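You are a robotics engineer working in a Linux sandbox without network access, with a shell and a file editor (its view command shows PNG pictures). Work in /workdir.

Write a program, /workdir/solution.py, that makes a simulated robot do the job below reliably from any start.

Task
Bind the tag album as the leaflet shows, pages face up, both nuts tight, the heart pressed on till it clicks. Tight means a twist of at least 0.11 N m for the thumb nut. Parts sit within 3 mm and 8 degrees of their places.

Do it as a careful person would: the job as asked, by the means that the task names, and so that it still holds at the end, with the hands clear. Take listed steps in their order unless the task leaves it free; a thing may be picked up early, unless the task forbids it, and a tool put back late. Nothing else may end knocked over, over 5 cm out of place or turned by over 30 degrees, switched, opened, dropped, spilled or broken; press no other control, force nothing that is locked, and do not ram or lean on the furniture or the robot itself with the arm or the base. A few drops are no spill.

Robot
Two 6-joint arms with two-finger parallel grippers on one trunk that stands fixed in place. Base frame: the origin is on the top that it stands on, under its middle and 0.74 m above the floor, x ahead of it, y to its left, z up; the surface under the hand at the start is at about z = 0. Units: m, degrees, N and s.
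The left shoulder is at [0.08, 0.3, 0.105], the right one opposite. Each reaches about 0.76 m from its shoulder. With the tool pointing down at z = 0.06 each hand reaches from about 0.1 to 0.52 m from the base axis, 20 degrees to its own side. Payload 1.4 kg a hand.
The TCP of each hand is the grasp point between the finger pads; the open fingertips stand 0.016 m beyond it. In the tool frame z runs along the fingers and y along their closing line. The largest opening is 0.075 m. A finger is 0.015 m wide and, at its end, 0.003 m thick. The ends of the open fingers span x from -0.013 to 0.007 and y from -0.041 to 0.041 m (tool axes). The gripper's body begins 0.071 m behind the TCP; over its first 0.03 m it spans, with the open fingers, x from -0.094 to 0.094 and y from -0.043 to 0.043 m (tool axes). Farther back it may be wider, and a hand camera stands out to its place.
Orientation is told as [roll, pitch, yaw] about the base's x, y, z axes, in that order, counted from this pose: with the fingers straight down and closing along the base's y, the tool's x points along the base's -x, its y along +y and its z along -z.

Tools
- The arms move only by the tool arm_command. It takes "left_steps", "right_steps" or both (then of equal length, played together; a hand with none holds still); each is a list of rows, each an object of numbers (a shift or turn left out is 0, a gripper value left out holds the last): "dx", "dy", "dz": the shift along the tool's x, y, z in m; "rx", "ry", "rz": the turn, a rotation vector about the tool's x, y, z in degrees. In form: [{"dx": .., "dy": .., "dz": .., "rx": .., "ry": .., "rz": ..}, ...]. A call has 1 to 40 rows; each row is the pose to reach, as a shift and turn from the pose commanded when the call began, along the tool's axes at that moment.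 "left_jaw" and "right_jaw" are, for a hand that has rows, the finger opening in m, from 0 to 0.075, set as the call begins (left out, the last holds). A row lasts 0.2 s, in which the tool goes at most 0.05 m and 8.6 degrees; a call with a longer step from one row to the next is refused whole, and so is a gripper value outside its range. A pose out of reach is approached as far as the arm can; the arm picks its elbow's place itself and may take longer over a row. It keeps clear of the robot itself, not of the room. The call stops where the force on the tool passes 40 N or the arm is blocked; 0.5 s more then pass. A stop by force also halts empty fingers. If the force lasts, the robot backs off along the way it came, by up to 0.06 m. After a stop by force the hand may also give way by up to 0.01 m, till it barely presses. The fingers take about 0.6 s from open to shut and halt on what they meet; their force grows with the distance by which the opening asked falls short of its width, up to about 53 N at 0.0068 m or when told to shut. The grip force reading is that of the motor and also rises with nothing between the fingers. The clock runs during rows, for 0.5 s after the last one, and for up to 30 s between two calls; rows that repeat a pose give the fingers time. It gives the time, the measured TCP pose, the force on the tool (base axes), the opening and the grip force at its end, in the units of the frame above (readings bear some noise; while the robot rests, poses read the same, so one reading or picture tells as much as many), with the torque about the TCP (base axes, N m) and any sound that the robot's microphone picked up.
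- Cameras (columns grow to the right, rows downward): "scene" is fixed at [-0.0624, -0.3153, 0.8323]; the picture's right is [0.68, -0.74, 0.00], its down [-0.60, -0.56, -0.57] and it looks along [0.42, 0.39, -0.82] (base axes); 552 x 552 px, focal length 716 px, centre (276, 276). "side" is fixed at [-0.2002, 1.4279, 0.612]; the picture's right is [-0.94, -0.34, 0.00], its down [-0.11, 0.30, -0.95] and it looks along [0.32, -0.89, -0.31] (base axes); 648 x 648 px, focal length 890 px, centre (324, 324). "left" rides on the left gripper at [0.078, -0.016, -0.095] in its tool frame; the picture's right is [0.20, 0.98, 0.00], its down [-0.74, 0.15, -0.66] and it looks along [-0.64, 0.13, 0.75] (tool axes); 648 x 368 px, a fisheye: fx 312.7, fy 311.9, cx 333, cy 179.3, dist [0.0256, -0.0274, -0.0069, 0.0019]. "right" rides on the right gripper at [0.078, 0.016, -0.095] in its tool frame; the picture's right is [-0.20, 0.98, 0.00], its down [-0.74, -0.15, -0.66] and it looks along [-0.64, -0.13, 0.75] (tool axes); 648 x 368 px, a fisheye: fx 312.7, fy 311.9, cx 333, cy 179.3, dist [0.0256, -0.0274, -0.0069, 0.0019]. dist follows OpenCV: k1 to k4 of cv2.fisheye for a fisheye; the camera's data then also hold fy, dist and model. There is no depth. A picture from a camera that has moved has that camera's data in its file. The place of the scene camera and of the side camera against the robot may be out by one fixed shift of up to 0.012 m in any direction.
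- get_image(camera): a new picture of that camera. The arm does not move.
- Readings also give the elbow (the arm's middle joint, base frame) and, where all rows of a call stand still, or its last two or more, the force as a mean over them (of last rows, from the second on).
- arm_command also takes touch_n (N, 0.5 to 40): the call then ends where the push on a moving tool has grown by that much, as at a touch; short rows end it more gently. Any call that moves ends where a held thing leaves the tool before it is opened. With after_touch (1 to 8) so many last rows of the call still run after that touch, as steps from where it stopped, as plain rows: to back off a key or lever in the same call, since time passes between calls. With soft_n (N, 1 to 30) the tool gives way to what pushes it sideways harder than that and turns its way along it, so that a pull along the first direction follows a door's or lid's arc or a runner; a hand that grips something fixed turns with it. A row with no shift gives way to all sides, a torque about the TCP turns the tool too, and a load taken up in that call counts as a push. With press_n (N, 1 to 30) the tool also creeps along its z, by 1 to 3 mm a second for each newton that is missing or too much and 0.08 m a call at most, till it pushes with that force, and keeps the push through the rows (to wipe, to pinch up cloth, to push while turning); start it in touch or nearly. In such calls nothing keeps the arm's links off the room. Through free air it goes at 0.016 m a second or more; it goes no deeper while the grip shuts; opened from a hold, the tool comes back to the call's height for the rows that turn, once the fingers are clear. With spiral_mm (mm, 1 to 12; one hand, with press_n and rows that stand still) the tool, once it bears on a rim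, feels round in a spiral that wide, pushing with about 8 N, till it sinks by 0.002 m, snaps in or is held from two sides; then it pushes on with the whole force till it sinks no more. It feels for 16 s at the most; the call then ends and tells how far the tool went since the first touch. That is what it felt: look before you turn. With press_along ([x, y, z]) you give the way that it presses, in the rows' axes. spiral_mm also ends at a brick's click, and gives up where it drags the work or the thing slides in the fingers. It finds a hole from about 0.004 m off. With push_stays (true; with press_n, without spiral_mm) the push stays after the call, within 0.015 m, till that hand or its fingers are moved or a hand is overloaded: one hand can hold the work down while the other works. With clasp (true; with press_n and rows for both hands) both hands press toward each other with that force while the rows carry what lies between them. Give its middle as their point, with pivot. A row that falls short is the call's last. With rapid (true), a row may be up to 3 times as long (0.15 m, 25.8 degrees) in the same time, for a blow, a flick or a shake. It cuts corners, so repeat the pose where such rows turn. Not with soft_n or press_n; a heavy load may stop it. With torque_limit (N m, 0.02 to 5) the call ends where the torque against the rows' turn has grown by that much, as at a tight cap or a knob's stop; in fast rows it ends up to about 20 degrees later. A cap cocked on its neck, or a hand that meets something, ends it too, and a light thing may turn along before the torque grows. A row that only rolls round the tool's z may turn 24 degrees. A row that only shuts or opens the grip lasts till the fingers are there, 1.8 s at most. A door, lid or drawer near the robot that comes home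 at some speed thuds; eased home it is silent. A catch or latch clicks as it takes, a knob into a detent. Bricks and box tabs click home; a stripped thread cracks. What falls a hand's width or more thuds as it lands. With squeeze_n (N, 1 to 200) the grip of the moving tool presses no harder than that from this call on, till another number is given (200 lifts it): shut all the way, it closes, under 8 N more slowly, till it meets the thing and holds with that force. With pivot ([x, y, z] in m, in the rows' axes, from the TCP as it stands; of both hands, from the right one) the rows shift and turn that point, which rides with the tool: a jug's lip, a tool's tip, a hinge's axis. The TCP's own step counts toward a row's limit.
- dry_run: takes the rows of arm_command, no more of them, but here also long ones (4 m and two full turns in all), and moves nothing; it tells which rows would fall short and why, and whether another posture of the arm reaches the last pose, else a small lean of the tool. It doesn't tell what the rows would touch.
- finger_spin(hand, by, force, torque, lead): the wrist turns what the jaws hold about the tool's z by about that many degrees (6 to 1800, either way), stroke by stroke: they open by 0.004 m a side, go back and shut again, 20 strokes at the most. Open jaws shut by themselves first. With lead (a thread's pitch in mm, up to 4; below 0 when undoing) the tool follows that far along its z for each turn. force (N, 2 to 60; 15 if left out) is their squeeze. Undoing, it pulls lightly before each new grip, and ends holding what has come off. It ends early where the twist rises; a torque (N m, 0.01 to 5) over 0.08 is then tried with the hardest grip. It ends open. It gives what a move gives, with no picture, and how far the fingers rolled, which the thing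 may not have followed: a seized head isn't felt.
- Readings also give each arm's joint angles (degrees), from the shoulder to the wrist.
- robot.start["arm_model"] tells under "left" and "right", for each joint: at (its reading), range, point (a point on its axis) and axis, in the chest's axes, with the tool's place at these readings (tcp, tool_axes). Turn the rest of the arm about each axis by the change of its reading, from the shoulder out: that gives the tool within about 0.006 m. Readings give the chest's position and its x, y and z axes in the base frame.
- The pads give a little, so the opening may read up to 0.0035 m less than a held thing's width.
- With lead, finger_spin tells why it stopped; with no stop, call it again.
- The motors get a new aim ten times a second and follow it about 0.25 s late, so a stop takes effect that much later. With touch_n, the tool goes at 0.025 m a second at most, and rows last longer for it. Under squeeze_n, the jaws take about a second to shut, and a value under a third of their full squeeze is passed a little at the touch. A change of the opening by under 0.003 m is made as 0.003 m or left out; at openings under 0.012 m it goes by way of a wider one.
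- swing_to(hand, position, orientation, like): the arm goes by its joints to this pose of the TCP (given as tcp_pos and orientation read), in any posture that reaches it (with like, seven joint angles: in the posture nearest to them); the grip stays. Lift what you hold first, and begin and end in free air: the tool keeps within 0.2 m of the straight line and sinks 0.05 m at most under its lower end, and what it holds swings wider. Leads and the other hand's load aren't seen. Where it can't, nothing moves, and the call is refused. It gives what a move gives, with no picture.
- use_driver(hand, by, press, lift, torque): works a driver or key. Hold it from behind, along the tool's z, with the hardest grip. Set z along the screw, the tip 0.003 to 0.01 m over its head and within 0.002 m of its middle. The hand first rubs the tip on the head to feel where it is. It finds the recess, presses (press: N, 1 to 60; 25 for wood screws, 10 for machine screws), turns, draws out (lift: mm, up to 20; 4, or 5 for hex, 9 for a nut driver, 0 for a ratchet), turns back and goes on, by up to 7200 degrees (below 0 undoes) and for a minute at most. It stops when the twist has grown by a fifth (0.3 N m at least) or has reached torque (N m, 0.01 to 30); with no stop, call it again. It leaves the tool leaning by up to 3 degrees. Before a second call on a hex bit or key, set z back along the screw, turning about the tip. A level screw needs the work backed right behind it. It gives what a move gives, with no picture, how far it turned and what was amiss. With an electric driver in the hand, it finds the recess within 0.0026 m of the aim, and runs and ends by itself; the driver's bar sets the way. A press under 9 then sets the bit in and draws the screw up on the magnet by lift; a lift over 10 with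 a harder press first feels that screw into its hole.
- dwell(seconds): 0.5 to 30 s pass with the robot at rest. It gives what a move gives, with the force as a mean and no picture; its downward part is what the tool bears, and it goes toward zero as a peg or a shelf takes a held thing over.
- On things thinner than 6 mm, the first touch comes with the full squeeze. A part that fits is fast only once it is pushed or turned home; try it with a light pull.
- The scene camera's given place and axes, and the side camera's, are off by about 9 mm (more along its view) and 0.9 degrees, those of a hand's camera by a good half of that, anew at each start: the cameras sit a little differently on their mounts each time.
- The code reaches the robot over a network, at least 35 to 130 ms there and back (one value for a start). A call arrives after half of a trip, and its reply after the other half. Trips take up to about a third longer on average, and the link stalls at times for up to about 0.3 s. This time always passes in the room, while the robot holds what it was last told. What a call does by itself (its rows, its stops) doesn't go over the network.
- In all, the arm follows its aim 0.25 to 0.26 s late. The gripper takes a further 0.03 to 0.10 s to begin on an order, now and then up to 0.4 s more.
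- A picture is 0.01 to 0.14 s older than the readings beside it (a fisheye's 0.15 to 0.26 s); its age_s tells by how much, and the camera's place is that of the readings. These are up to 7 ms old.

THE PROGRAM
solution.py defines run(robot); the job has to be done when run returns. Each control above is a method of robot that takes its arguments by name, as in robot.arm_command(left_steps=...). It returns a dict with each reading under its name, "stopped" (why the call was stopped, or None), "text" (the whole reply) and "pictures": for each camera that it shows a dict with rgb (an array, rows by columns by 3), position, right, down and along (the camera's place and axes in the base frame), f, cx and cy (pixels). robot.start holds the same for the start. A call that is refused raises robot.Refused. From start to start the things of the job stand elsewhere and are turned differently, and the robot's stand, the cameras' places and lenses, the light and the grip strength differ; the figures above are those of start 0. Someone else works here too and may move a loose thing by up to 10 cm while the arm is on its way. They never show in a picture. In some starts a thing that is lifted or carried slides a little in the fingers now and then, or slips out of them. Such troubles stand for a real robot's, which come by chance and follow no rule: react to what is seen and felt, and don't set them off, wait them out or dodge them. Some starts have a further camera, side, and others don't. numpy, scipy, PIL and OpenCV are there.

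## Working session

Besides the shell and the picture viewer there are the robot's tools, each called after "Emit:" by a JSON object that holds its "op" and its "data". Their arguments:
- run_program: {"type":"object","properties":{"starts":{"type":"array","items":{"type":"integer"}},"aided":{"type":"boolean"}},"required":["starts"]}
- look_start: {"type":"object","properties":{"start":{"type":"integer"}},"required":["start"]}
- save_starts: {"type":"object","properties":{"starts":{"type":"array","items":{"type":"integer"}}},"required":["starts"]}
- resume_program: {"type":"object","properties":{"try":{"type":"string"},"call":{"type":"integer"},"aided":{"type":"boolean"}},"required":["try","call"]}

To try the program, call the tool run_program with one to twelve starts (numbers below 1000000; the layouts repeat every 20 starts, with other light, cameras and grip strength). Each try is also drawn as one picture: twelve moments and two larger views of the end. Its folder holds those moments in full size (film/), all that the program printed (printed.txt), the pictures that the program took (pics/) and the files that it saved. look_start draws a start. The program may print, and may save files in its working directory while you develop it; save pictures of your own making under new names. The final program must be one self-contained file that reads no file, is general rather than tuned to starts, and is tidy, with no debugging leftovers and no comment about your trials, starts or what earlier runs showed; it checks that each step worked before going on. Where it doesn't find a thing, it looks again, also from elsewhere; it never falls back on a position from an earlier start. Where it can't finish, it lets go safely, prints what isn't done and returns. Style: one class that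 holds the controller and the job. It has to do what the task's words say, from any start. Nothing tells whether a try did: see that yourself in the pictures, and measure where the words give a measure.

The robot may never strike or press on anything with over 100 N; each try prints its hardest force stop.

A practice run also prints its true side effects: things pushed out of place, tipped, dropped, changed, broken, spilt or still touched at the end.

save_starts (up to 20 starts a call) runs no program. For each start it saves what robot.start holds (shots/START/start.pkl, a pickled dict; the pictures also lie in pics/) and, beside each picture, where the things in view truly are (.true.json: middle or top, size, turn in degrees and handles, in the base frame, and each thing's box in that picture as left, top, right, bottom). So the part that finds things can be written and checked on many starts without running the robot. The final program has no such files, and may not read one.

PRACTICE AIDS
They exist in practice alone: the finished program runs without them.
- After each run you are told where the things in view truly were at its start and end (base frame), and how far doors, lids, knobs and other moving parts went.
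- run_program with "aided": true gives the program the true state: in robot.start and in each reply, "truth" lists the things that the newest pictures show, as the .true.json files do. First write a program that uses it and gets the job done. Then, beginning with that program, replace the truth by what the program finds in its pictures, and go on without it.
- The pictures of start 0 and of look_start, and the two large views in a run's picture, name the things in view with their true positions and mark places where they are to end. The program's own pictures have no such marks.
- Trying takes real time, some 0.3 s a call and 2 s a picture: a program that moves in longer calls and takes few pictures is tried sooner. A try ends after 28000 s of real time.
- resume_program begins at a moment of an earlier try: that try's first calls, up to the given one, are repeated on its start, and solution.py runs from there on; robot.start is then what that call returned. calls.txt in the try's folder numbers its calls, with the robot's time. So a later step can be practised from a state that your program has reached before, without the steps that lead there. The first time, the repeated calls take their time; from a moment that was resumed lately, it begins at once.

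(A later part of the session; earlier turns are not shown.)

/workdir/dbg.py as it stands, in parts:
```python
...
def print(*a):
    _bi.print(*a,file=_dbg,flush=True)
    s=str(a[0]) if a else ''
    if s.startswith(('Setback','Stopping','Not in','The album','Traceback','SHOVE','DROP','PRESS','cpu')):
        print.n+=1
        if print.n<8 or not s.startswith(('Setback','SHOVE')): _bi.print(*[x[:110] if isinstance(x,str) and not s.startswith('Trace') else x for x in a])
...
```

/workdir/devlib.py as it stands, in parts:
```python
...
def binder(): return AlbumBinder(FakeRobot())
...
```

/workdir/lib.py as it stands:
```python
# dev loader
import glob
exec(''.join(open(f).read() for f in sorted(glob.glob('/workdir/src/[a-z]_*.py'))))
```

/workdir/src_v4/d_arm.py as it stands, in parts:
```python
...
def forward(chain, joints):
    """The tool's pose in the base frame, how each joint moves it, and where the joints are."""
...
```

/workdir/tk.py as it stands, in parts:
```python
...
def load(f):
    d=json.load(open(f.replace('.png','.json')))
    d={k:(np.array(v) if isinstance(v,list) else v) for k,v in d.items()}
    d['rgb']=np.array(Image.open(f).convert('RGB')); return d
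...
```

```bash
cd /workdir; sed -n 401,680p src/e_job.py
```

```text
    def see(self, view, part):
        """Like refit, for a loose part. One that rests on the board or on a seat is taken to lie just so."""
        leaning = tilt(part.pose @ inv(part.rest)) > 8
        share = self.refit(view, part, part.spread * ([1, 1, 1, 2, 5, 1] if leaning else 1))
        if not share or not looks_like(view, self.known(part), part):
            return 0
        ground_plan = part.pose @ inv(part.rest)
        for level in (0, SEAT):
            if tilt(ground_plan) < 3 and abs(ground_plan[2, 3] - level) < 1.6:
                part.pose = frame(*ground_plan[:2, 3], level, heading(ground_plan)) @ part.rest
                self.refit(view, part, sigma(2, .02, .02, 2), (4, 2))
        return share

    def find_board(self):
        album = self.nest.shape + self.back.shape
        for (x, y, yaw), arm in product(((300, 250, -70), (260, 130, -40), (360, 330, -50)), self.arms):
            self.travel(arm, frame(x, y * arm.side, 150, yaw * arm.side, -6) @ DOWN, 75)
            try:
                view = self.picture(arm)
            except Setback:
                continue
            camera = view.pose = arm.read @ arm.mount
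            for pose in spot(view, album, frame(z=11), range(-40, 41, 8), [], overhead(350, 0, 600, 900, 2.5)):
                view.pose = NEST @ inv(pose) @ camera
                if self.locate(arm, view, False):
                    yaw = heading(camera @ inv(view.pose))
                    x, y, _ = camera[:3, 3] - apply(frame(yaw=yaw), view.pose[:3, 3])
                    self.origin = frame(x, y, 11, yaw)
                    self.learn(arm, view.pose @ inv(arm.mount))
                    return
            self.park(arm)
        raise Setback('the kit board is nowhere to be seen')

    def scan(self, arm, place, parts, anywhere=True):
        """Takes the arm to where its camera has a place of the board well in view, and seeks these parts."""
        toward = apply(self.origin, [*place, 0]) - arm.chain.points[0]
        yaw = np.degrees(np.arctan2(toward[1], toward[0]))
        radius = np.clip(norm(toward[:2]) - 30, 190, 370)
        x, y, _ = arm.chain.points[0] + apply(frame(yaw=yaw), [radius, 0, 0])
        try:
            self.clear_for(arm)
            self.travel(arm, self.over(arm, frame(max(x, 200), y, 135, yaw) @ DOWN), 75)
            view = self.look(arm, *parts[:1])
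        except Setback:
            return False
        return all([self.search(view, part, anywhere) for part in parts])

    @staticmethod
    def choose(part, poses, judge):
        """Gives the part that pose, as corrected by the judge, which is judged best, or none. Tells the verdict."""
        verdicts = [(0, None)]
        for part.pose in poses:
            verdicts.append((judge(), part.pose))
        verdict, part.pose = max(verdicts, key=lambda one: one[0])
        return verdict

    def guesses(self, view, part, others, by_edges, height):
        """Poses in which a part may lie, on the board, on other things or rolled against them."""
        camera, poses = view.pose[:3, 3], []
        for pose in spot(view, part.shape, part.rest, part.headings, others, overhead(-15, 0, 342, 620, 1.5), by_edges):
            plan = pose @ inv(part.rest)
            for level in (-11, 0, SEAT, 15, 22, 29, 36):
                x, y, _ = plan[:3, 3] + (camera - plan[:3, 3]) * level / (camera[2] - part.shape[-1].high)
                place = frame(x, y, 0, heading(plan))
                lying = dropped(part, place, height)
                if abs(lying[2, 3] - part.rest[2, 3] - level) < 4.5:
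                    poses.append(lying)
                if level == 0 and tilt(lying @ inv(part.rest)) > 2:
                    poses.append(pose)
                if level == 0 and height(apply(place, footprint(part, 5))).max() > 3:
                    poses += [place @ frame(z=part.width / 2 * np.sin(np.radians(abs(roll))), pitch=roll)
                              for roll in part.rolls]
        return poses

    def likelihood(self, view, part, height):
        """Corrects a part's guessed pose, and tells how well that explains the picture and rests on something."""
        share = self.see(view, part)
        base = apply(part.pose, footprint(part, -1))
        room = base[:, 2] - height(base)
        if share:
            share -= .15 * lacks_holes(view, self.known(), part)
        if share < .62 or np.percentile(room, 40) < -2.5 or room.min() > 4:
            return 0
        if part.pose[0, 3] > 156 or doubles(view, self.known(part), part):
            return 0
        share -= .02 * np.clip(-np.percentile(room, 8), 0, 4) + .04 * (tilt(part.pose @ inv(part.rest)) > 12)
        return share * .8 ** sum(norm(gap(pose, part.pose)[:3]) < 3 for pose in part.missed)

    def search(self, view, part, anywhere=True):
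        """Seeks a part in this picture, first on the open board. Tells whether it was found."""
        height, verdict, poses = self.terrain(part), 0, part.likely
        ways = [(self.known(part, self.board), False), (self.known(part), True), ([], False)]
        for others, by_edges in ways if anywhere else ways[:1]:
            if verdict < .85:
                poses = poses + [part.pose] * (part.pose is not None) + self.guesses(view, part, others, by_edges, height)
                verdict, poses = self.choose(part, poses, lambda: self.likelihood(view, part, height)), []
        part.glimpsed = True
        return verdict > 0

    def survey(self, parts, anywhere=True):
        """Looks over the board, from one place after another, till all these parts are found."""
        for places in (((40, 90), (20, -40)), ((-70, 170), (110, 0), (-90, -20), (90, 210))):
            for arm, (x, y) in product(self.arms, places):
                missing = [part for part in parts if part.pose is None]
                if missing or len(arm.sightings) < 2:
                    self.scan(arm, (x, y * arm.side), missing, anywhere)

    def seek(self, part):
        """Finds a lost part, first around the hand that was at work, and makes sure of it from near by."""
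        for arm in self.arms:
            if part.pose is None and not arm.parked:
                self.scan(arm, self.tool(arm)[:2, 3], [part])
        self.survey([part])
        found = part.pose
        if found is None:
            raise Setback(f'the {part.name} is nowhere to be seen')
        for arm in sorted(self.arms, key=lambda arm: -arm.side * (self.origin @ found)[1, 3]):
            part.pose = found
            if self.scan(arm, found[:2, 3], [part]) and norm(gap(found, part.pose)[:2]) < 40:
                part.glimpsed = False
                return
        part.missed = [*part.missed, found]
        raise Setback(f'the {part.name} is not where it was seen')

    # ---- planning

    def terrain(self, part, margin=1):
        """A function that tells how high the things, other than this part, stand around given points."""
        area = overhead(0, 0, 400, 660, 1)
        drawing = draw(area, self.known(part))
        heights = cv2.dilate(drawing.heights[drawing.faces], np.ones((2 * margin + 1,) * 2))

        def height(points):
            leaflet = (points[:, 0] - 160) * 1.4
            beside = np.where(abs(points[:, 1]) > 305, 95, -11)
            kit = pick(heights, project(area, apply(inv(area.pose), points)), -11)
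            return np.max([kit, leaflet, beside], 0)
        return height

    def free_stands(self, part):
        """Those of its stands where nothing else is in the part's way."""
        height, patch = self.terrain(part), footprint(part, 11)
        return [stand for stand in part.stands
                if height(apply(stand, patch)).max() < (stand @ inv(part.rest))[2, 3] + .5]

    def reaches(self, arm, tool, room):
        """Whether the arm has this many degrees to spare at a pose and just above it."""
        try:
            read = self.as_read(arm, tool)
            return all(leeway(arm.chain, posture(arm, raised(read, up))) > room for up in (0, 25))
        except Setback:
            return False

    def keeps_clear(self, arm, tool, opening):
        """Whether the way to a pose, and a little around it, keeps the robot clear of itself."""
        self.clear_for(arm)
        read, margin = self.as_read(arm, tool), 6 + max(0, opening - arm.opening) / 2
        try:
            poses = self.route(arm, read)[1:]
        except Setback:
            return False
        around = [frame(-6) @ read, read @ frame(y=margin), read @ frame(y=-margin)]
        poses += around + [raised(pose, 30) for pose in around]
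        return 'every row is in reach' in self.robot.dry_run(**self.rows(arm, poses))['text']

    def sweep(self, arm, seat):
        """The longest run of headings, clockwise, through which the arm can roll the tool over a nut's seat."""
        def tool(yaw):
            return seat @ frame(z=24, yaw=yaw) @ DOWN

        outward = apply(self.origin, seat[:3, 3]) - arm.chain.points[0]
        middle = np.degrees(np.arctan2(outward[1], outward[0])) - heading(self.origin)
        runs = groupby(middle - 7.5 * np.arange(-15, 16), lambda yaw: self.reaches(arm, tool(yaw), 2))
        run = max((list(yaws) for reached, yaws in runs if reached), key=len, default=[])
        while run and not all(self.keeps_clear(arm, tool(yaw), 36) for yaw in (run[0], run[len(run) // 2], run[-1])):
            run = run[2:-2]
        return np.array(run)

    def way(self, part, start, ends, choice, arms, openings=None, height=None):
        """An arm, a grip, an opening and one of the ends with which the part can be carried from the start."""
        height, tried = height or self.terrain(part), set()
        for opening in openings or np.add(part.width, OPEN_BY):
            free = free_grips(part, start, choice, opening, height)
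            for room, (number, grip), arm in product((12, 4), free[:80], arms):
                if (arm.name, number) in tried or not self.reaches(arm, start @ grip, room):
                    continue
                end = next((end for end in ends if self.reaches(arm, end @ grip, room)), None)
                if end is not None:
                    if all(self.keeps_clear(arm, place @ grip, opening) for place in (start, end)):
                        return Record(arm=arm, grip=grip, opening=opening, end=end)
                    tried.add((arm.name, number))
        return None

    # ---- handling

    def take(self, part, way, rise=22):
        """Looks at the part once more, grips it and lifts it."""
        if way is None:
            raise Setback(f'the {part.name} is out of reach')
        arm, grip = way.arm, way.grip
        self.travel(arm, self.as_read(arm, raised(part.pose @ grip, 25)), way.opening)
        for _ in range(5):
            view = self.look(arm)
            if not self.see(view, part):
                part.missed = [*part.missed, part.pose]
                self.search(view, part)
                raise Setback(f'the {part.name} is not where it was seen')
            miss = untwist(inv(self.tool(arm)) @ part.pose @ grip)
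            if norm(miss[:2]) < 1.2 and abs(miss[2]) < .7:
                break
            self.move(arm, part.pose @ grip, .8)
        self.command(arm, [arm.aim] * 6, 0, squeeze_n=SQUEEZE)
        tool = self.tool(arm)
        if not -6 < arm.opening - part.width < 2:
            part.glimpsed = True
            self.command(arm, [arm.aim] * 4, way.opening)
            raise Setback(f'the fingers have not closed on the {part.name}')
        middle = apply(inv(tool) @ part.pose, apply(grip, [0, 0, TIP - 3]))
        arm.held, arm.source, arm.engaged = part, part.pose, None if rise else part.pose
        arm.grip = inv(part.pose) @ tool @ frame(y=middle[1])  # the fingers have centred it
        if rise:
            self.move(arm, raised(tool, rise))
        self.look(arm)

    def release(self, arm, place, spread):
        """Opens the fingers a little, lifts them clear and checks on the part."""
        part, arm.held = arm.held, None
        self.command(arm, [arm.aim] * 4, part.width + 12)
        self.move(arm, raised(self.tool(arm), 35), .5, 12)
        self.check(arm, part, place, spread)

    def check(self, arm, part, place, spread):
        """Sees how a part lies that should be at this place, within the spread."""
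        part.pose = place
        view = self.look(arm, part)
        if not (self.choose(part, [place, *part.likely], lambda: self.refit(view, part, spread, (6, 4, 3, 2, 2))) > .65
                or self.choose(part, [place], lambda: self.refit(view, part, spread, FAR) or self.follow(view, part))
                or self.search(view, part)):
            raise Setback(f'the {part.name} is not where it was put')

    def lay_by(self, arm, stand):
        """Puts the held part down on a stand."""
        lowest = apply(stand @ arm.grip, hand_points(arm.held.width + 12))[:, 2].min()
        down = raised(stand @ arm.grip, max(.5, 1 - lowest))
        self.carry(arm, raised(down, 15))
        self.command(arm, self.approach(arm, down, 4) + [self.as_read(arm, down)] * 2, touch_n=6)
        self.release(arm, stand, arm.held.spread)

    def shove(self, part, distance=40):
        """Pushes a part that cannot be gripped, with the shut fingers, toward where there is room."""
        height, foot, choices = self.terrain(part), apply(part.pose, footprint(part, -1)), []
        for yaw in heading(part.pose) + np.arange(0, 360, 90):
            course = frame(*part.pose[:2, 3], 0, yaw)
            shifts = np.linspace(0, distance, 11)[:, None] * course[:3, 0]
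            ahead = [(height(foot + shift) - foot[:, 2]).max() for shift in shifts]
            clutter = np.mean(height(apply(part.pose, footprint(part, 10)) + shifts[-1]) != 0)
            edge = apply(inv(course), foot)
            behind = course @ frame(*edge[edge[:, 0] < edge[:, 0].min() + 2].mean(0) - [8, 0, 0])
            if max(ahead) < max(0, ahead[0]) + 2.5:
                choices.append((clutter, behind, shifts))
        for _, behind, shifts in sorted(choices, key=lambda choice: choice[0]):
            way = self.way(part, behind, [behind @ frame(distance)], grips((90, -90), 0, either_way(12, 24)), self.arms,
                           [0], lambda points: np.max([height(points + shift) for shift in shifts], 0))
            if way:
                arm = way.arm
                self.travel(arm, self.as_read(arm, raised(behind @ way.grip, 30)), 0)
                self.look(arm)
                self.move(arm, behind @ way.grip)
                self.command(arm, self.approach(arm, way.end @ way.grip, 6), touch_n=12)
                self.move(arm, raised(frame(*-shifts[1]) @ self.tool(arm), 30), .5)
                return

    def fetch(self, part, ends, arms):
        """Takes the part with a grip that suits one of the ends, by way of a stand if need be."""
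        way = self.way(part, part.pose, ends, part.grips, arms)
        if way is None:
            suitable = (s for s in self.free_stands(part) if self.way(part, s, ends, part.grips, arms))
            for stand in islice(suitable, 8):
                detour = self.way(part, part.pose, [stand], part.spare, self.arms)
                if detour:
```

```bash
cd /workdir; sed -n 681,950p src/e_job.py; cat src/f_run.py; cat dbg.py ex10.py ex13.py
```

```text
                    self.take(part, detour)
                    self.lay_by(detour.arm, stand)
                    way = self.way(part, part.pose, ends, part.grips, arms)
                    break
            else:
                part.missed, part.glimpsed = [*part.missed, part.pose], True
                self.shove(part)
        self.take(part, way)
        return way.arm, way.end

    def bring(self, arm, goal):
        """Carries the held part to a little above the goal, and looks."""
        self.carry(arm, raised(goal, 10) @ arm.grip)
        return self.look(arm)

    def align(self, arm, goal, within=.6):
        """Brings the held part to the goal, in free air."""
        for attempt in range(8):
            self.move(arm, goal @ arm.grip)
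            self.look(arm)
            beside, above = misfit(arm.held, goal)
            if beside < within + .06 * attempt and abs(above) < 1.3:
                return
        raise Setback(f'the {arm.held.name} does not come to rest over its place')

    def insert(self, arm, hover, drop, enough):
        """Aligns the held part in the air and lowers it, till it has gone down far enough to be in."""
        for _ in range(4):
            self.align(arm, hover)
            self.guide(arm, raised(hover, -drop))
            if misfit(arm.held, hover)[1] < -enough:
                return
            self.move(arm, raised(self.tool(arm), 6), .5)
        raise Setback(f'the {arm.held.name} does not go into its place')

    def thread(self, arm, goal):
        """Dips the held part past the posts' ledge. Where it catches, it is lifted and dipped a little aside."""
        over, under = (raised(goal, LEDGE + rise - goal[2, 3]) for rise in (2.5, -5.5))
        for number, (x, y) in enumerate(DIPS):
            if hangs(arm.held) < LEDGE - 1.2:
                return
            if number:
                self.guide(arm, frame(x, y) @ over)
            self.guide(arm, frame(x, y) @ under)
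        raise Setback(f'the {arm.held.name} catches on the posts')

    def lower(self, arm, goal, floor):
        """Slides the held part down the posts, till it lies or the fingertips are down to the floor."""
        for _ in range(3):
            tips = apply(goal @ arm.grip, hand_points(arm.held.width))[:, 2].min()
            low = raised(goal, max(0, floor - tips))
            if abs(misfit(arm.held, low)[1]) > 2.2:
                self.guide(arm, low, 4)

    def press(self, part, goal, height):
        """Presses with the shut fingers on the top, at this height, of a part that is almost home."""
        way = self.way(part, goal, [goal], grips(either_way(45, 90), height, (0, -12, -24)), self.arms, [0])
        if way is None:
            raise Setback(f'the {part.name} is out of reach')
        arm, touch = way.arm, way.grip
        over = raised(goal @ touch, max(0, misfit(part, goal)[1]) + 2)
        self.travel(arm, self.as_read(arm, raised(over, 15)), 0)
        self.look(arm, part)
        self.move(arm, over)
        self.push(arm)
        self.move(arm, raised(goal @ touch, 38), .5)
        self.command(arm, [arm.aim] * 3, 45)
        self.check(arm, part, goal, GUIDED)

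    def start_thread(self, arm, tip):
        """Sets the held nut on a post's tip. Once the thread has taken it, lifting it would lift the album."""
        self.bring(arm, raised(tip, 10))
        self.align(arm, raised(tip, 10), .7)
        arm.engaged = tip
        for _ in range(3):
            self.guide(arm, raised(tip, -1.5))
            beside, above = misfit(arm.held, tip)
            if beside < 1.6 and above < 2:
                break

    def roll(self, arm, seat, headings, heights):
        """Rows that roll the tool over a nut's seat, each ahead by what the joints' friction holds back."""
        reads = [self.as_read(arm, seat @ frame(z=z, yaw=yaw) @ DOWN) for yaw, z in zip(headings, heights)]
        joints = np.array([posture(arm, read) for read in reads])
        ahead = JOINT_LAG * np.tanh(np.gradient(np.degrees(joints), axis=0) / .15)
        return [nudge(read, forward(arm.chain, at)[1] @ step) for read, at, step in zip(reads, joints, ahead)]

    def straddle(self, arm, nut, seat, yaw):
        """Brings the open fingers round a nut on its post, with their tips above the cover's label."""
        for attempt in range(6):
            view, before = self.look(arm, nut), nut.pose
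            nut.pose = seat @ frame(z=(inv(seat) @ before)[2, 3])
            if self.refit(view, nut, THREADED, (8, 5, 3, 2, 2), .5):
                nut.started |= misfit(nut, seat)[1] < 4.5
            elif not nut.started:
                nut.pose = None
                raise Setback('the thumb nut has come off its post')
            tool = seat @ frame(z=TIP + max(nut.pose[2, 3] - seat[2, 3] + 4, COVER_LABEL + 1.8), yaw=yaw) @ DOWN
            miss = gap(self.tool(arm), tool)
            if norm(miss[:2]) < 1.3 + .1 * attempt and abs(miss[2]) < 1.1 + .1 * attempt:
                return
            self.move(arm, tool, .8)
        raise Setback('the fingers do not come to rest round the thumb nut')

    def stroke(self, arm, nut, seat, headings, length=40):
        """Turns the gripped nut, so many rows at a time, till it holds; lets go and rolls back.

        Gives the twists with which it has held, beyond that of a free nut.
        """
        height, twists = self.tool(arm)[2, 3] - seat[2, 3], []
        rows = self.roll(arm, seat, headings, height - np.linspace(.3, 1, len(headings)))
        for done in range(length, len(rows) + length, length):
            reply = self.command(arm, rows[done - length:done])
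            reading, free = reply[arm.name + '_wrist_torque'][2], np.median(arm.free_twists)
            if reading > free + .09:
                twists.append(reading - free)
            else:
                arm.free_twists.append(reading)
            if reply['stopped'] or len(twists) == 3:
                break
        arm.held = None
        self.command(arm, [arm.aim] * 3, nut.width + 14)
        if reply['stopped']:
            raise Setback(f"the {arm.name} arm was stopped: {reply['stopped']}")
        back = headings[:done][::-1]
        self.settle(arm, self.roll(arm, seat, back, height + 3 * np.sin(np.linspace(.1, np.pi, len(back))) ** .3), .8)
        return twists

    # ---- the steps

    def stack(self, part, level):
        """Puts a strip or a sheet on the posts, with its foot at this height."""
        is_strip = part.width < 20
        places = [frame(POSTS[0, 0], 0, level, yaw) for yaw in (0, 180)] if is_strip else [frame(z=level)]
        ends = [self.posts.pose @ place for place in places]
        goal, lying = min(ends, key=lambda end: misfit(part, end)[0]), min(level + 4, LEDGE - 1)
        if misfit(part, goal)[0] > 3 or hangs(part) > POST_TOP - 3:
            arm, goal = self.fetch(part, ends, self.arms)
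            caught = [raised(goal, LEDGE - level - abs(roll) * .7) @ frame(roll=roll) for roll in (0, 7, -7)]
            part.likely = [goal, raised(goal, POST_TOP - level), *caught]
            hover = raised(goal, POST_TOP + 2.5 - level)
            self.bring(arm, hover)
            self.insert(arm, hover, 7.2, 4.5)
        elif hangs(part) > lying:
            way = self.way(part, part.pose, [goal], part.grips, self.arms)
            self.take(part, way, 0)
            arm = way.arm
        else:
            arm = None
        if arm:
            arm.engaged = goal
            self.thread(arm, goal)
            self.lower(arm, goal, level + 6 if is_strip else level - 3)
            self.release(arm, goal, GUIDED)
        if misfit(part, goal)[0] > 2.5 or hangs(part) > lying:
            raise Setback(f'the {part.name} does not lie flat on the stack')
        part.pose = goal if is_strip else frame(*part.pose[:2, 3], level, heading(part.pose))

    def fasten(self, nut, post):
        """Sets a nut on a post and screws it down till it is tight."""
        seat = frame(*apply(self.posts.pose, post)[:2], STACK_TOP)
        sweeps = {arm.name: self.sweep(arm, seat) for arm in self.arms}
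        arms = sorted(self.arms, key=lambda arm: -len(sweeps[arm.name]))
        arms = [arm for arm in arms if len(sweeps[arm.name]) > max(6, .6 * len(sweeps[arms[0].name]))]
        if not arms:
            raise Setback('the post is out of reach')
        if nut.started or misfit(nut, seat)[0] < 4:
            arm, headings = arms[0], sweeps[arms[0].name]
            self.clear_for(arm)
            self.travel(arm, self.as_read(arm, nut.pose @ frame(z=45, yaw=headings[0]) @ DOWN), nut.width + 14)
        else:
            arm, _ = self.fetch(nut, [seat @ frame(yaw=yaw) for yaw in (0, 90, -90, 180)], arms)
            headings = sweeps[arm.name]
            arm.grip = frame(yaw=headings[0] - heading(arm.grip @ DOWN)) @ arm.grip  # the nut is round
            nut.likely = [raised(seat, POST_TOP - 1 - STACK_TOP)]
            self.start_thread(arm, nut.likely[0])
            self.stroke(arm, nut, seat, headings)
        for _ in range(500 // len(headings)):
            self.straddle(arm, nut, seat, headings[0])
            near, tries = misfit(nut, seat)[1] < 3.4, len(nut.twists) // 3
            if near and tries and np.mean(sorted(nut.twists)[-3:]) >= np.interp(tries, (2, 5), TIGHT):
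                self.move(arm, raised(self.tool(arm), 35), .5, 12)
                return
            self.command(arm, [arm.aim] * 6, 0, squeeze_n=45 + 6 * tries if near else SQUEEZE)
            twists = self.stroke(arm, nut, seat, headings, 3 if near else 40)
            nut.twists = nut.twists + twists if near else []
        raise Setback('the thumb nut does not come tight')

    def pin(self, heart):
        """Sets the heart's peg into the cover's slot and presses it on."""
        slot = frame(*SLOT, SHEET + COVER_LABEL)
        goal = self.cover.pose @ slot
        beside, above = misfit(heart, goal)
        if beside > 4 or not self.clicked and (beside > 3 or above > PEG - 1.5):
            arm, _ = self.fetch(heart, [goal], self.arms)
            self.refit(self.bring(arm, raised(goal, PEG + 6)), self.cover, sigma(1, .3, .3, 1), (4, 3, 2))
            goal, self.clicked = self.cover.pose @ slot, False
            heart.likely = [goal, raised(goal, 3)]
            self.insert(arm, raised(goal, PEG + 3), 8, 4.6)
            arm.engaged = goal
            self.command(arm, [arm.aim] * 3, 0, squeeze_n=55)
            self.push(arm)
            self.release(arm, goal, GUIDED)
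        if not self.clicked:
            self.press(heart, goal, HEART_HEIGHT)
        if not self.clicked or misfit(heart, goal)[0] > 4:
            raise Setback('the heart has not clicked home')

    def recover(self):
        """Frees the hands and lifts them. A part that is on its posts or in its slot is let go there."""
        for arm in self.arms:
            part = arm.held
            if part and arm.opening < part.width - 6:
                arm.held = part.pose = None
            elif part and arm.engaged is not None:
                self.release(arm, arm.engaged, GUIDED)
            elif part:
                stands = [s for s in self.free_stands(part) if self.reaches(arm, s @ arm.grip, 3)]
                self.lay_by(arm, (stands + [arm.source])[0])
            if arm.read[2, 3] < TRAVEL_HEIGHT - 30:
                self.travel(arm, self.over(arm, arm.aim))

    def persist(self, step, part, *details):
        """Tries a step till it has worked."""
        for attempt in range(TRIES):
            try:
                if attempt:
                    self.recover()
                if part.pose is None or part.glimpsed:
                    self.seek(part)
                return step(part, *details)
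            except (Setback, self.robot.Refused) as setback:
                print(f'Setback: {setback}.')
        raise Setback(f'the {part.name} could not be put in its place')

    def withdraw(self):
        """Lets go of whatever is held and takes both hands aside."""
        for _ in range(TRIES):
            try:
                self.recover()
                for arm in self.arms:
                    self.park(arm)
                return
            except (Setback, self.robot.Refused) as setback:
                print(f'Setback: {setback}.')

    def run(self):
        steps = []
        for number, (strip, sheet) in enumerate(zip(self.strips, self.sheets)):
            level = SHEET + number * (STRIP + SHEET)
            steps += [(self.stack, strip, level), (self.stack, sheet, level + STRIP)]
        steps += [(self.fasten, nut, post) for nut, post in zip(self.nuts, POSTS)] + [(self.pin, self.heart)]
        try:
            self.find_board()
            self.survey([*self.nuts, self.heart], False)
            while steps:
                self.persist(*steps[0])
                del steps[0]
        except (Setback, self.robot.Refused) as setback:
            print(f'Stopping: {setback}.')
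        self.withdraw()
        print('Not in place: ' + ', '.join(step[1].name for step in steps) + '.' if steps else 'The album is bound.')



def run(robot):
    AlbumBinder(robot).run()

# ======== development only
import pickle as _pk, time as _tm, traceback as _tb
np.set_printoptions(precision=2,suppress=True,linewidth=200)
def overlay(rgb,view,things,s=2):
    im=cv2.resize(rgb,None,fx=s,fy=s,interpolation=cv2.INTER_CUBIC)
    d=draw(view,things,things); P=d.edges[:,:3]; seen=inv(view.pose); px=project(view,apply(seen,P)); n,l=normals(view,apply(seen,P),d.edges[:,3:6]@seen[:3,:3].T)
    a,b=pick(d.faces,px-1.6*n,1),pick(d.faces,px+1.6*n,1); ok=((a==d.edges[:,6])!=(b==d.edges[:,6]))&(a!=1)&(b!=1)
    for u,v in (px[ok]+.5)*s-.5: cv2.circle(im,(int(u*16),int(v*16)),12,(0,255,0),-1,cv2.LINE_AA,4)
    return im
LOG=[]
import builtins as _bi
_dbg=open('debug.txt','w')
def print(*a):
    _bi.print(*a,file=_dbg,flush=True)
    s=str(a[0]) if a else ''
    if s.startswith(('Setback','Stopping','Not in','The album','Traceback','SHOVE','DROP','PRESS','cpu')):
        print.n+=1
        if print.n<8 or not s.startswith(('Setback','SHOVE')): _bi.print(*[x[:110] if isinstance(x,str) and not s.startswith('Trace') else x for x in a])
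print.n=0
CALLS=[]
class Spy:
    def __init__(s,r): s.r=r; s.start=r.start; s.Refused=r.Refused; s.n=0; s.pic=None; s.truth=None; s.k=-1; s.t=0
    def __getattr__(s,k):
        f=getattr(s.r,k)
        def g(**kw):
            s.n+=1; o=f(**kw); s.t=o.get('t',s.t); s.last=o; CALLS.append((s.n,k,kw,{a:b for a,b in o.items() if a not in('pictures',)}))
            if k=='get_image': s.k+=1; s.truth=o.get('truth'); s.pic=list(o['pictures'].values())[0]
            elif k!='dry_run' and (o.get('stopped') or k!='arm_command' or 'sound' in o['text'].lower() or 'heard' in o['text'].lower()):
                print('   [%d %s]'%(s.n,k),o.get('stopped'),'|',' / '.join(l for l in o['text'].split('\n') if not l.startswith(('left_','right_','chest','t:')))[:400])
            return o
        return g
_Setback=Setback
class Setback(_Setback):
    def __init__(s,m): super().__init__(m+' [%d]'%len(CALLS))
class Dev(AlbumBinder):
    def look(self,arm,unsure=None):
        pred=self.tool(arm); ok=False
        try:
            v=super().look(arm,unsure); ok=True; return v
        finally:
            now=self.tool(arm); e=gap(pred,now)
            LOG.append(dict(n=self.robot.n,k=self.robot.k,arm=arm.name,ok=ok,tool=now,pred=pred,mount=arm.mount,read=arm.read,joints=arm.joints,opening=arm.opening,origin=self.origin,
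                poses=[t.pose for t in self.things],held=None if not arm.held else [t is arm.held for t in self.things].index(True),grip=arm.grip))
            if VERBOSE: print('  look',self.robot.n,arm.name,ok,'tcp',now[:3,3],'err',e[:3],np.degrees(e[3:]))
    def refit(self,view,part,spread,reaches=(10,6,3,2,2),*a):
        if not VERBOSE:
            r=super().refit(view,part,spread,reaches,*a)
            if r and LOG and LOG[-1]['k']==self.robot.k: LOG[-1]['poses']=[t.pose for t in self.things]
            return r
        shift,(agree,),(visible,)=fit(view,self.known(),[part],part.pose,spread,reaches); share=agree/max(visible,1e-9); before=part.pose
        r=super().refit(view,part,spread,reaches,*a)
        if VERBOSE and (r or len(reaches)!=5): print('    refit %s share %.2f vis %.0f'%(getattr(part,'name','posts'),share,visible),(shift@before)[:3,3],Rotation.from_matrix((shift@before)[:3,:3]).as_euler('ZYX',degrees=True),self.versus(part) if r else '')
        if LOG and LOG[-1]['k']==self.robot.k: LOG[-1]['poses']=[t.pose for t in self.things]
        return r
    def take(self,part,way,*a):
        if way is None: return super().take(part,way,*a)
        arm,grip=way.arm,way.grip; eu=lambda g:Rotation.from_matrix((g@DOWN)[:3,:3]).as_euler('ZYX',degrees=True).round()
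        print('TAKE',self.robot.n,part.name,arm.name,way.opening,grip[:3,3].round(1),eu(grip),a)
        super().take(part,way,*a)
        d=untwist(inv(grip)@arm.grip)
        if norm(d[:3])>2 or norm(d[3:])>.05: print('  held: opening %.1f grip'%arm.opening,arm.grip[:3,3].round(1),eu(arm.grip))
    def stroke(self,arm,nut,seat,headings,*a):
        z=nut.pose[2,3]; r=super().stroke(arm,nut,seat,headings,*a)
        if r: print('  stroke',self.robot.n,arm.name,len(headings),'z %.1f free %.2f'%(z,np.median(arm.free_twists)),np.array(r))
        return r
    def press(self,part,*a):
        print('PRESS',self.robot.n,part.name,misfit(part,a[0])); super().press(part,*a); print('  after',misfit(part,a[0]))
    def lay_by(self,arm,stand):
        print('LAYBY',self.robot.n,arm.held.name,stand[:3,3],heading(stand)); super().lay_by(arm,stand)
    def persist(self,step,part,*d):
        print('== %s call %d t %.0f'%(part.name,self.robot.n,self.robot.t)); super().persist(step,part,*d)
    def search(self,view,part,*a):
        r=super().search(view,part,*a); print('  search',self.robot.n,part.name,(part.pose[:3,3],round(heading(part.pose)),round(tilt(part.pose@inv(part.rest)))) if r else None)
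        if LOG: LOG[-1]['poses']=[t.pose for t in self.things]
        return r
    def shove(self,part):
        print('SHOVE',self.robot.n,part.name); super().shove(part); print('  after',self.robot.n)
    def thread(self,arm,goal):
        n=self.robot.n; super().thread(arm,goal); d=(self.robot.n-n+2)//4
        if d>1: print('  dips',d)
    def versus(self,part):
        T=self.robot.truth
        if not T or not hasattr(part,'name'): return ''
        B=[t for t in self.robot.start['truth'] if 'board' in t['name']]
        if not B: return ''
        mid={'spine strip':2,'front cover':4.5,'thumb nut':6,'heart':2}.get(part.name,3.25)
        c=apply(part.pose,[0,0,mid])+np.r_[np.array(B[0]['centre'][:2])*1000,11]
        d=min((c-np.array(t['centre'])*1000 for t in T),key=norm)
        return 'vs %s'%d if norm(d)<8 else ''
VERBOSE=True
def run(robot):
    b=Dev(Spy(robot))
    try: main(b)
    except Exception: print(_tb.format_exc())
    finally: _pk.dump(LOG,open('log.pkl','wb')); _pk.dump(CALLS,open('calls.pkl','wb')); _pk.dump({k:v for k,v in b.__dict__.items() if k!='robot'},open('state.pkl','wb')); print('cpu',_tm.process_time(),'t',b.robot.t)
VERBOSE=False
def main(b):
    b.run()
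VERBOSE=False
import random as _rd
class Dropper(Dev):
    """practice: drop each part once on its way"""
    done=[]; armed=False
    def bring(self,arm,goal):
        if not any(p is arm.held for p in self.done): self.done.append(arm.held); self.armed=True
        return super().bring(arm,goal)
    def settle(self,arm,rows,*a,**k):
        if self.armed:
            self.armed=False; part=arm.held
            k=int(len(rows)*_rd.uniform(.25,1.0))
            if not self.command(arm,rows[:k])['stopped']:
                self.command(arm,(rows[k:k+2] or rows[-1:]),part.width+5); self.command(arm,[arm.aim]*3,0)
            print('DROP',self.robot.n,part.name,k,len(rows),self.tool(arm)[:3,3])
            raise Setback('dropped on purpose')
        return super().settle(arm,rows,*a,**k)
Dev=Dropper
def main(b):
    _rd.seed(int(abs(b.arms[0].read[0,3]*100)))
    b.run()
```

```bash
cd /workdir; cat v6.py; ls runs | tail -12; grep -n "" runs/041_start34/debug.txt | tail -40 | cut -c1-170
```

```text
from devlib import *
import sys
b=binder(); b.__dict__.update(pickle.load(open('runs/041_start34/state.pkl','rb')))
arm=b.arms[1]; g=b.cover.grips
grip=[x for x in g if abs(x[1,3]-32.3)<.3 and abs(heading(x@DOWN)-90)<2][0]
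for name,P in (('start',SHEET_SEATS[3]),('end',NEST@frame(z=28))):
    for up in (0,10,22,25,35,45):
        true=b.origin@raised(P@grip,up); read=nudge(true,-b.reading_error(arm,arm.sightings[-1].joints)); J=inverse(arm.chain,read)
        try: r=b.as_read(arm,raised(P@grip,up)); J2=inverse(arm.chain,r)
        except Setback: J2=None
        print(name,up,read[:3,3].round(),None if J is None else np.degrees(J).round(),round(leeway(arm.chain,J),1),None if J2 is None else np.degrees(J2).round())
print(np.degrees(arm.chain.limits).round().T)
040_start25
040_start26
040_start28
040_start29
041_start25
041_start26
041_start30
041_start31
041_start32
041_start33
041_start34
041_start36
36:TAKE 284 front cover right 72 [-0.  32.3 15.8] [ 90. -24.   0.] ()
37:Setback: a place is out of reach [298].
38:LAYBY 298 front cover [  95. -195.    8.] 0.0
39:   [300 arm_command] stopped in row 5 (right hand): the force on the tool changed by as much as was asked; the commanded pose now lies on the row's line, as far along 
40:TAKE 307 front cover right 72 [-0.  32.3 15.8] [ 90. -24.   0.] ()
41:   [317 arm_command] stopped in row 4 (right hand): the held thing left the tool; the commanded pose is now the measured one | right joints allow a turn about the tool
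42:Setback: the right arm was stopped: stopped in row 4 (right hand): the held thing left the tool; the commanded pose is now the measured one [317].
43:  search 320 front cover (array([  96.24, -194.54,    8.  ]), -3, 0)
44:  search 322 front cover (array([  96.06, -194.55,    8.  ]), -3, 0)
45:TAKE 326 front cover right 72 [-0.  32.3 15.8] [ 90. -24.   0.] ()
46:Setback: a place is out of reach [335].
47:LAYBY 335 front cover [  95. -195.    8.] 0.0
48:   [337 arm_command] stopped in row 3 (right hand): the force on the tool changed by as much as was asked; the commanded pose now lies on the row's line, as far along 
49:TAKE 344 front cover right 72 [-0.  32.3 15.8] [ 90. -24.   0.] ()
50:Setback: a place is out of reach [351].
51:LAYBY 351 front cover [  95. -195.    8.] 0.0
52:   [353 arm_command] stopped in row 3 (right hand): the force on the tool changed by as much as was asked; the commanded pose now lies on the row's line, as far along 
53:TAKE 360 front cover right 72 [-0.  32.3 15.8] [ 90. -24.   0.] ()
54:Setback: a place is out of reach [369].
55:LAYBY 369 front cover [  95. -195.    8.] 0.0
56:   [371 arm_command] stopped in row 5 (right hand): the force on the tool changed by as much as was asked; the commanded pose now lies on the row's line, as far along 
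57:TAKE 378 front cover right 72 [-0.  32.3 15.8] [ 90. -24.   0.] ()
58:Setback: a place is out of reach [387].
59:LAYBY 387 front cover [  95. -195.    8.] 0.0
60:   [389 arm_command] stopped in row 5 (right hand): the force on the tool changed by as much as was asked; the commanded pose now lies on the row's line, as far along 
61:TAKE 396 front cover right 72 [ 0.  32.3 15.8] [ 90. -24.   0.] ()
62:Setback: a place is out of reach [405].
63:LAYBY 405 front cover [  95. -195.    8.] 0.0
64:   [407 arm_command] stopped in row 3 (right hand): the force on the tool changed by as much as was asked; the commanded pose now lies on the row's line, as far along 
65:TAKE 414 front cover right 72 [-0.  32.3 15.8] [ 90. -24.   0.] ()
66:Setback: a place is out of reach [427].
67:LAYBY 427 front cover [  95. -195.    8.] 0.0
68:   [429 arm_command] stopped in row 4 (right hand): the force on the tool changed by as much as was asked; the commanded pose now lies on the row's line, as far along 
69:TAKE 436 front cover right 72 [-0.  32.3 15.8] [ 90. -24.   0.] ()
70:Setback: a place is out of reach [445].
71:Stopping: the front cover could not be put in its place [445].
72:LAYBY 445 front cover [  95. -195.    8.] 0.0
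73:   [447 arm_command] stopped in row 3 (right hand): the force on the tool changed by as much as was asked; the commanded pose now lies on the row's line, as far along 
74:Not in place: front cover, thumb nut, thumb nut, heart.
75:cpu 78.340064995 t 1119.8
```

```bash
cd /workdir; cat devlib.py; python v6.py; cat > w1.py <<'E'
from devlib import *
b=binder(); b.__dict__.update(pickle.load(open('runs/041_start34/state.pkl','rb')))
arm=b.arms[1]
for e in range(0,60,4):
    J=arm.chain.at.copy(); J[2]=np.radians(e)
    pose,jac,pts=forward(arm.chain,J)
    print(e,norm(pts[3]-pts[1]).round(1),end=' | ')
print(pts.round())
print(arm.chain.axes.round(2))
E
python w1.py
```

```text
from lib import *
import pickle,json,glob
from PIL import Image
from tk import load
np.set_printoptions(precision=2,suppress=True,linewidth=200)
exec(open('/workdir/dbg.py').read().split('LOG=[]')[0])
class FakeRobot:
    def __init__(s): s.start=pickle.load(open('/workdir/shots/0/start.pkl','rb'))
def binder(): return AlbumBinder(FakeRobot())
def entries(run):
    L=pickle.load(open(f'/workdir/runs/{run}/log.pkl','rb')); 
    for i,e in enumerate(L): e.setdefault('k',i+1)
    return L
def picfile(run,e):
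    return sorted([f for f in glob.glob(f"/workdir/runs/{run}/pics/*.png") if '/000_' not in f],key=lambda f:int(f.split('/')[-1].split('_')[0]))[e['k']]
def getview(run,e):
    p=load(picfile(run,e)); v=make_view(p); v.rgb=p['rgb']; v.pose=e['tool']@e['mount']; hide_hand(v,e['mount'],e['opening']); return v
def things(e):
    b=binder()
    for t,p in zip(b.things,e['poses']): t.pose=p
    return b
def crop(v,X,r=40,out=300,im=None,s=1):
    u,w=np.round(project(v,apply(inv(v.pose),np.array([X],float)))[0]).astype(int)
    im=v.rgb if im is None else im
    P=np.pad(im,((400*s,400*s),(400*s,400*s),(0,0))); u=np.clip(u,-300,900); w=np.clip(w,-300,700)
    return cv2.resize(P[(w-r+400)*s:(w+r+400)*s,(u-r+400)*s:(u+r+400)*s],(out,out),interpolation=cv2.INTER_CUBIC)
def sheet(ims,cols,f='/workdir/v/a.png'):
    ims=list(ims); ims+=[np.zeros_like(ims[0])]*(-len(ims)%cols)
    Image.fromarray(np.vstack([np.hstack(ims[i:i+cols]) for i in range(0,len(ims),cols)])).save(f)
start 0 [466. -44.  36.] [ 29.  44.  65.  60.  67. -58.] 27.6 [ 29.  44.  64.  60.  67. -58.]
start 10 [466. -44.  46.] [ 29.  43.  63.  63.  67. -58.] 25.5 [ 29.  44.  62.  63.  67. -58.]
start 22 [466. -44.  58.] [ 29.  43.  60.  65.  67. -58.] 22.8 [ 29.  43.  60.  65.  67. -58.]
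start 25 [466. -44.  61.] [ 29.  43.  59.  66.  67. -58.] 22.1 [ 29.  43.  59.  66.  67. -58.]
start 35 [466. -44.  71.] [ 29.  44.  57.  68.  67. -58.] 19.7 [ 29.  44.  57.  68.  67. -58.]
start 45 [466. -44.  81.] [ 29.  44.  54.  71.  67. -58.] 17.2 [ 29.  44.  54.  71.  67. -58.]
end 0 [349. 159.  56.] [ 55.  58.  34.  67.  75. -31.] 18.8 [ 56.  53.  43.  64.  75. -31.]
end 10 [349. 159.  66.] [ 55.  60.  28.  71.  75. -31.] 13.2 None
end 22 [349. 159.  78.] None -180 None
end 25 [349. 159.  81.] None -180 None
end 35 [349. 159.  91.] None -180 None
end 45 [349. 159. 101.] None -180 None
[[-148.  -88.    2.  -88.    2. -118.]
 [ 173.  118.  175.   88.  178.  118.]]
0 512.6 | 4 514.4 | 8 515.7 | 12 516.2 | 16 516.2 | 20 515.5 | 24 514.2 | 28 512.3 | 32 509.8 | 36 506.6 | 40 502.8 | 44 498.4 | 48 493.4 | 52 487.8 | 56 481.6 | [[  60. -300.   64.]
 [  80. -300.  105.]
 [ 198. -299.  341.]
 [ 433. -298.  432.]
 [ 491. -297.  372.]
 [ 462. -298.  327.]]
[[ 0.    0.    1.  ]
 [-0.01  1.    0.  ]
 [-0.01  1.    0.  ]
 [-0.01  1.    0.  ]
 [-1.   -0.01  0.04]
 [-0.04  0.   -1.  ]]
```

```bash
cd /workdir; cat al.py; grep -n "" runs/041_start33/debug.txt | sed -n 18,60p | cut -c1-150
```

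```text
# al.py RUN from to : looks with tool and held pose
from devlib import *
import sys,pickle
run=sys.argv[1]; a,z=int(sys.argv[2]),int(sys.argv[3])
C={n:(k,kw,o) for n,k,kw,o in pickle.load(open(f'runs/{run}/calls.pkl','rb'))}
eul=lambda P:Rotation.from_matrix(P[:3,:3]).as_euler('ZYX',degrees=True).round(1)
for e in entries(run):
    if a<=e['n']<=z:
        h=e['held']; o=C[e['n']][2]; p=C[e['n']-1]
        st=p[1].get(e['arm']+'_steps',[{}])[-1]
        print(e['n'],e['arm'][0],'ok' if e['ok'] else 'FAIL','cmd',np.array([st.get(k,0)*1000 for k in('dx','dy','dz')]).round(1),'tool',e['tool'][:3,3].round(1),'d',(e['tool']-e['pred'])[:3,3].round(1),'op %.1f'%e['opening'],
          '' if h is None or e['poses'][h] is None else 'held %d %s %s'%(h,e['poses'][h][:3,3].round(1),eul(e['poses'][h])),
          [(t['centre'],t['tilt']) for t in (o.get('truth') or []) if len(sys.argv)>4 and any(w in t['name'] for w in sys.argv[4:]) and t['centre'][2]>.025])
18:== pink page call 175 t 446
19:TAKE 178 pink page left 72 [  0. -20.  15.] [-90.   0.   0.] ()
20:== spine strip call 200 t 511
21:TAKE 203 spine strip right 32 [-0.   2.9 18.3] [-90. -12.   0.] ()
22:  dips 4
23:== front cover call 241 t 613
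24:TAKE 243 front cover right 72 [-0.  17.1 15.8] [ 90. -12.   0.] ()
25:Setback: the front cover does not go into its place [298].
26:LAYBY 298 front cover [  95. -195.    8.] 0.0
27:TAKE 306 front cover right 72 [-0.  17.1 15.8] [ 90. -12.   0.] ()
28:Setback: the front cover does not go into its place [343].
29:LAYBY 343 front cover [  95. -195.    8.] 0.0
30:   [345 arm_command] stopped in row 8 (right hand): the force on the tool changed by as much as was asked; the commanded pose now lies on the row's
31:TAKE 351 front cover right 72 [-0.  17.1 15.8] [ 90. -12.   0.] ()
32:Setback: the front cover does not go into its place [405].
33:LAYBY 405 front cover [  95. -195.    8.] 0.0
34:TAKE 412 front cover right 72 [-0.  17.1 15.8] [ 90. -12.   0.] ()
35:Setback: the front cover does not go into its place [461].
36:LAYBY 461 front cover [  95. -195.    8.] 0.0
37:TAKE 468 front cover right 72 [ 0.  17.1 15.8] [ 90. -12.   0.] ()
38:Setback: the front cover does not go into its place [517].
39:LAYBY 517 front cover [  95. -195.    8.] 0.0
40:TAKE 524 front cover right 72 [ 0.  17.1 15.8] [ 90. -12.   0.] ()
41:Setback: the front cover does not go into its place [571].
42:LAYBY 571 front cover [  95. -195.    8.] 0.0
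43:TAKE 578 front cover right 72 [-0.  17.1 15.8] [ 90. -12.   0.] ()
44:Setback: the front cover does not go into its place [615].
45:LAYBY 615 front cover [  95. -195.    8.] 0.0
46:TAKE 622 front cover right 72 [ 0.  17.1 15.8] [ 90. -12.   0.] ()
47:Setback: the front cover does not go into its place [683].
48:LAYBY 683 front cover [  95. -195.    8.] 0.0
49:TAKE 691 front cover right 72 [-0.  17.1 15.8] [ 90. -12.   0.] ()
50:Setback: the front cover catches on the posts [772].
51:TAKE 778 front cover left 72 [ 0.   0.  15.4] [-90.   0.   0.] (0,)
52:== thumb nut call 789 t 1907
53:  search 792 thumb nut (array([  23.87, -153.89,    0.  ]), 0, 0)
54:TAKE 798 thumb nut left 36 [-0. -0. 20.] [60.  0.  0.] ()
55:  held: opening 19.1 grip [ 0.1  0.8 17.6] [60.  1. -0.]
56:  stroke 930 left 31 z 31.7 free 0.06 [0.18 0.13 0.32]
57:== thumb nut call 932 t 2229
58:  search 934 thumb nut (array([102.2 ,  29.73,   0.  ]), 0, 0)
59:TAKE 943 thumb nut left 36 [-0. -0. 20.] [-120.    0.    0.] ()
60:  search 946 thumb nut None
```

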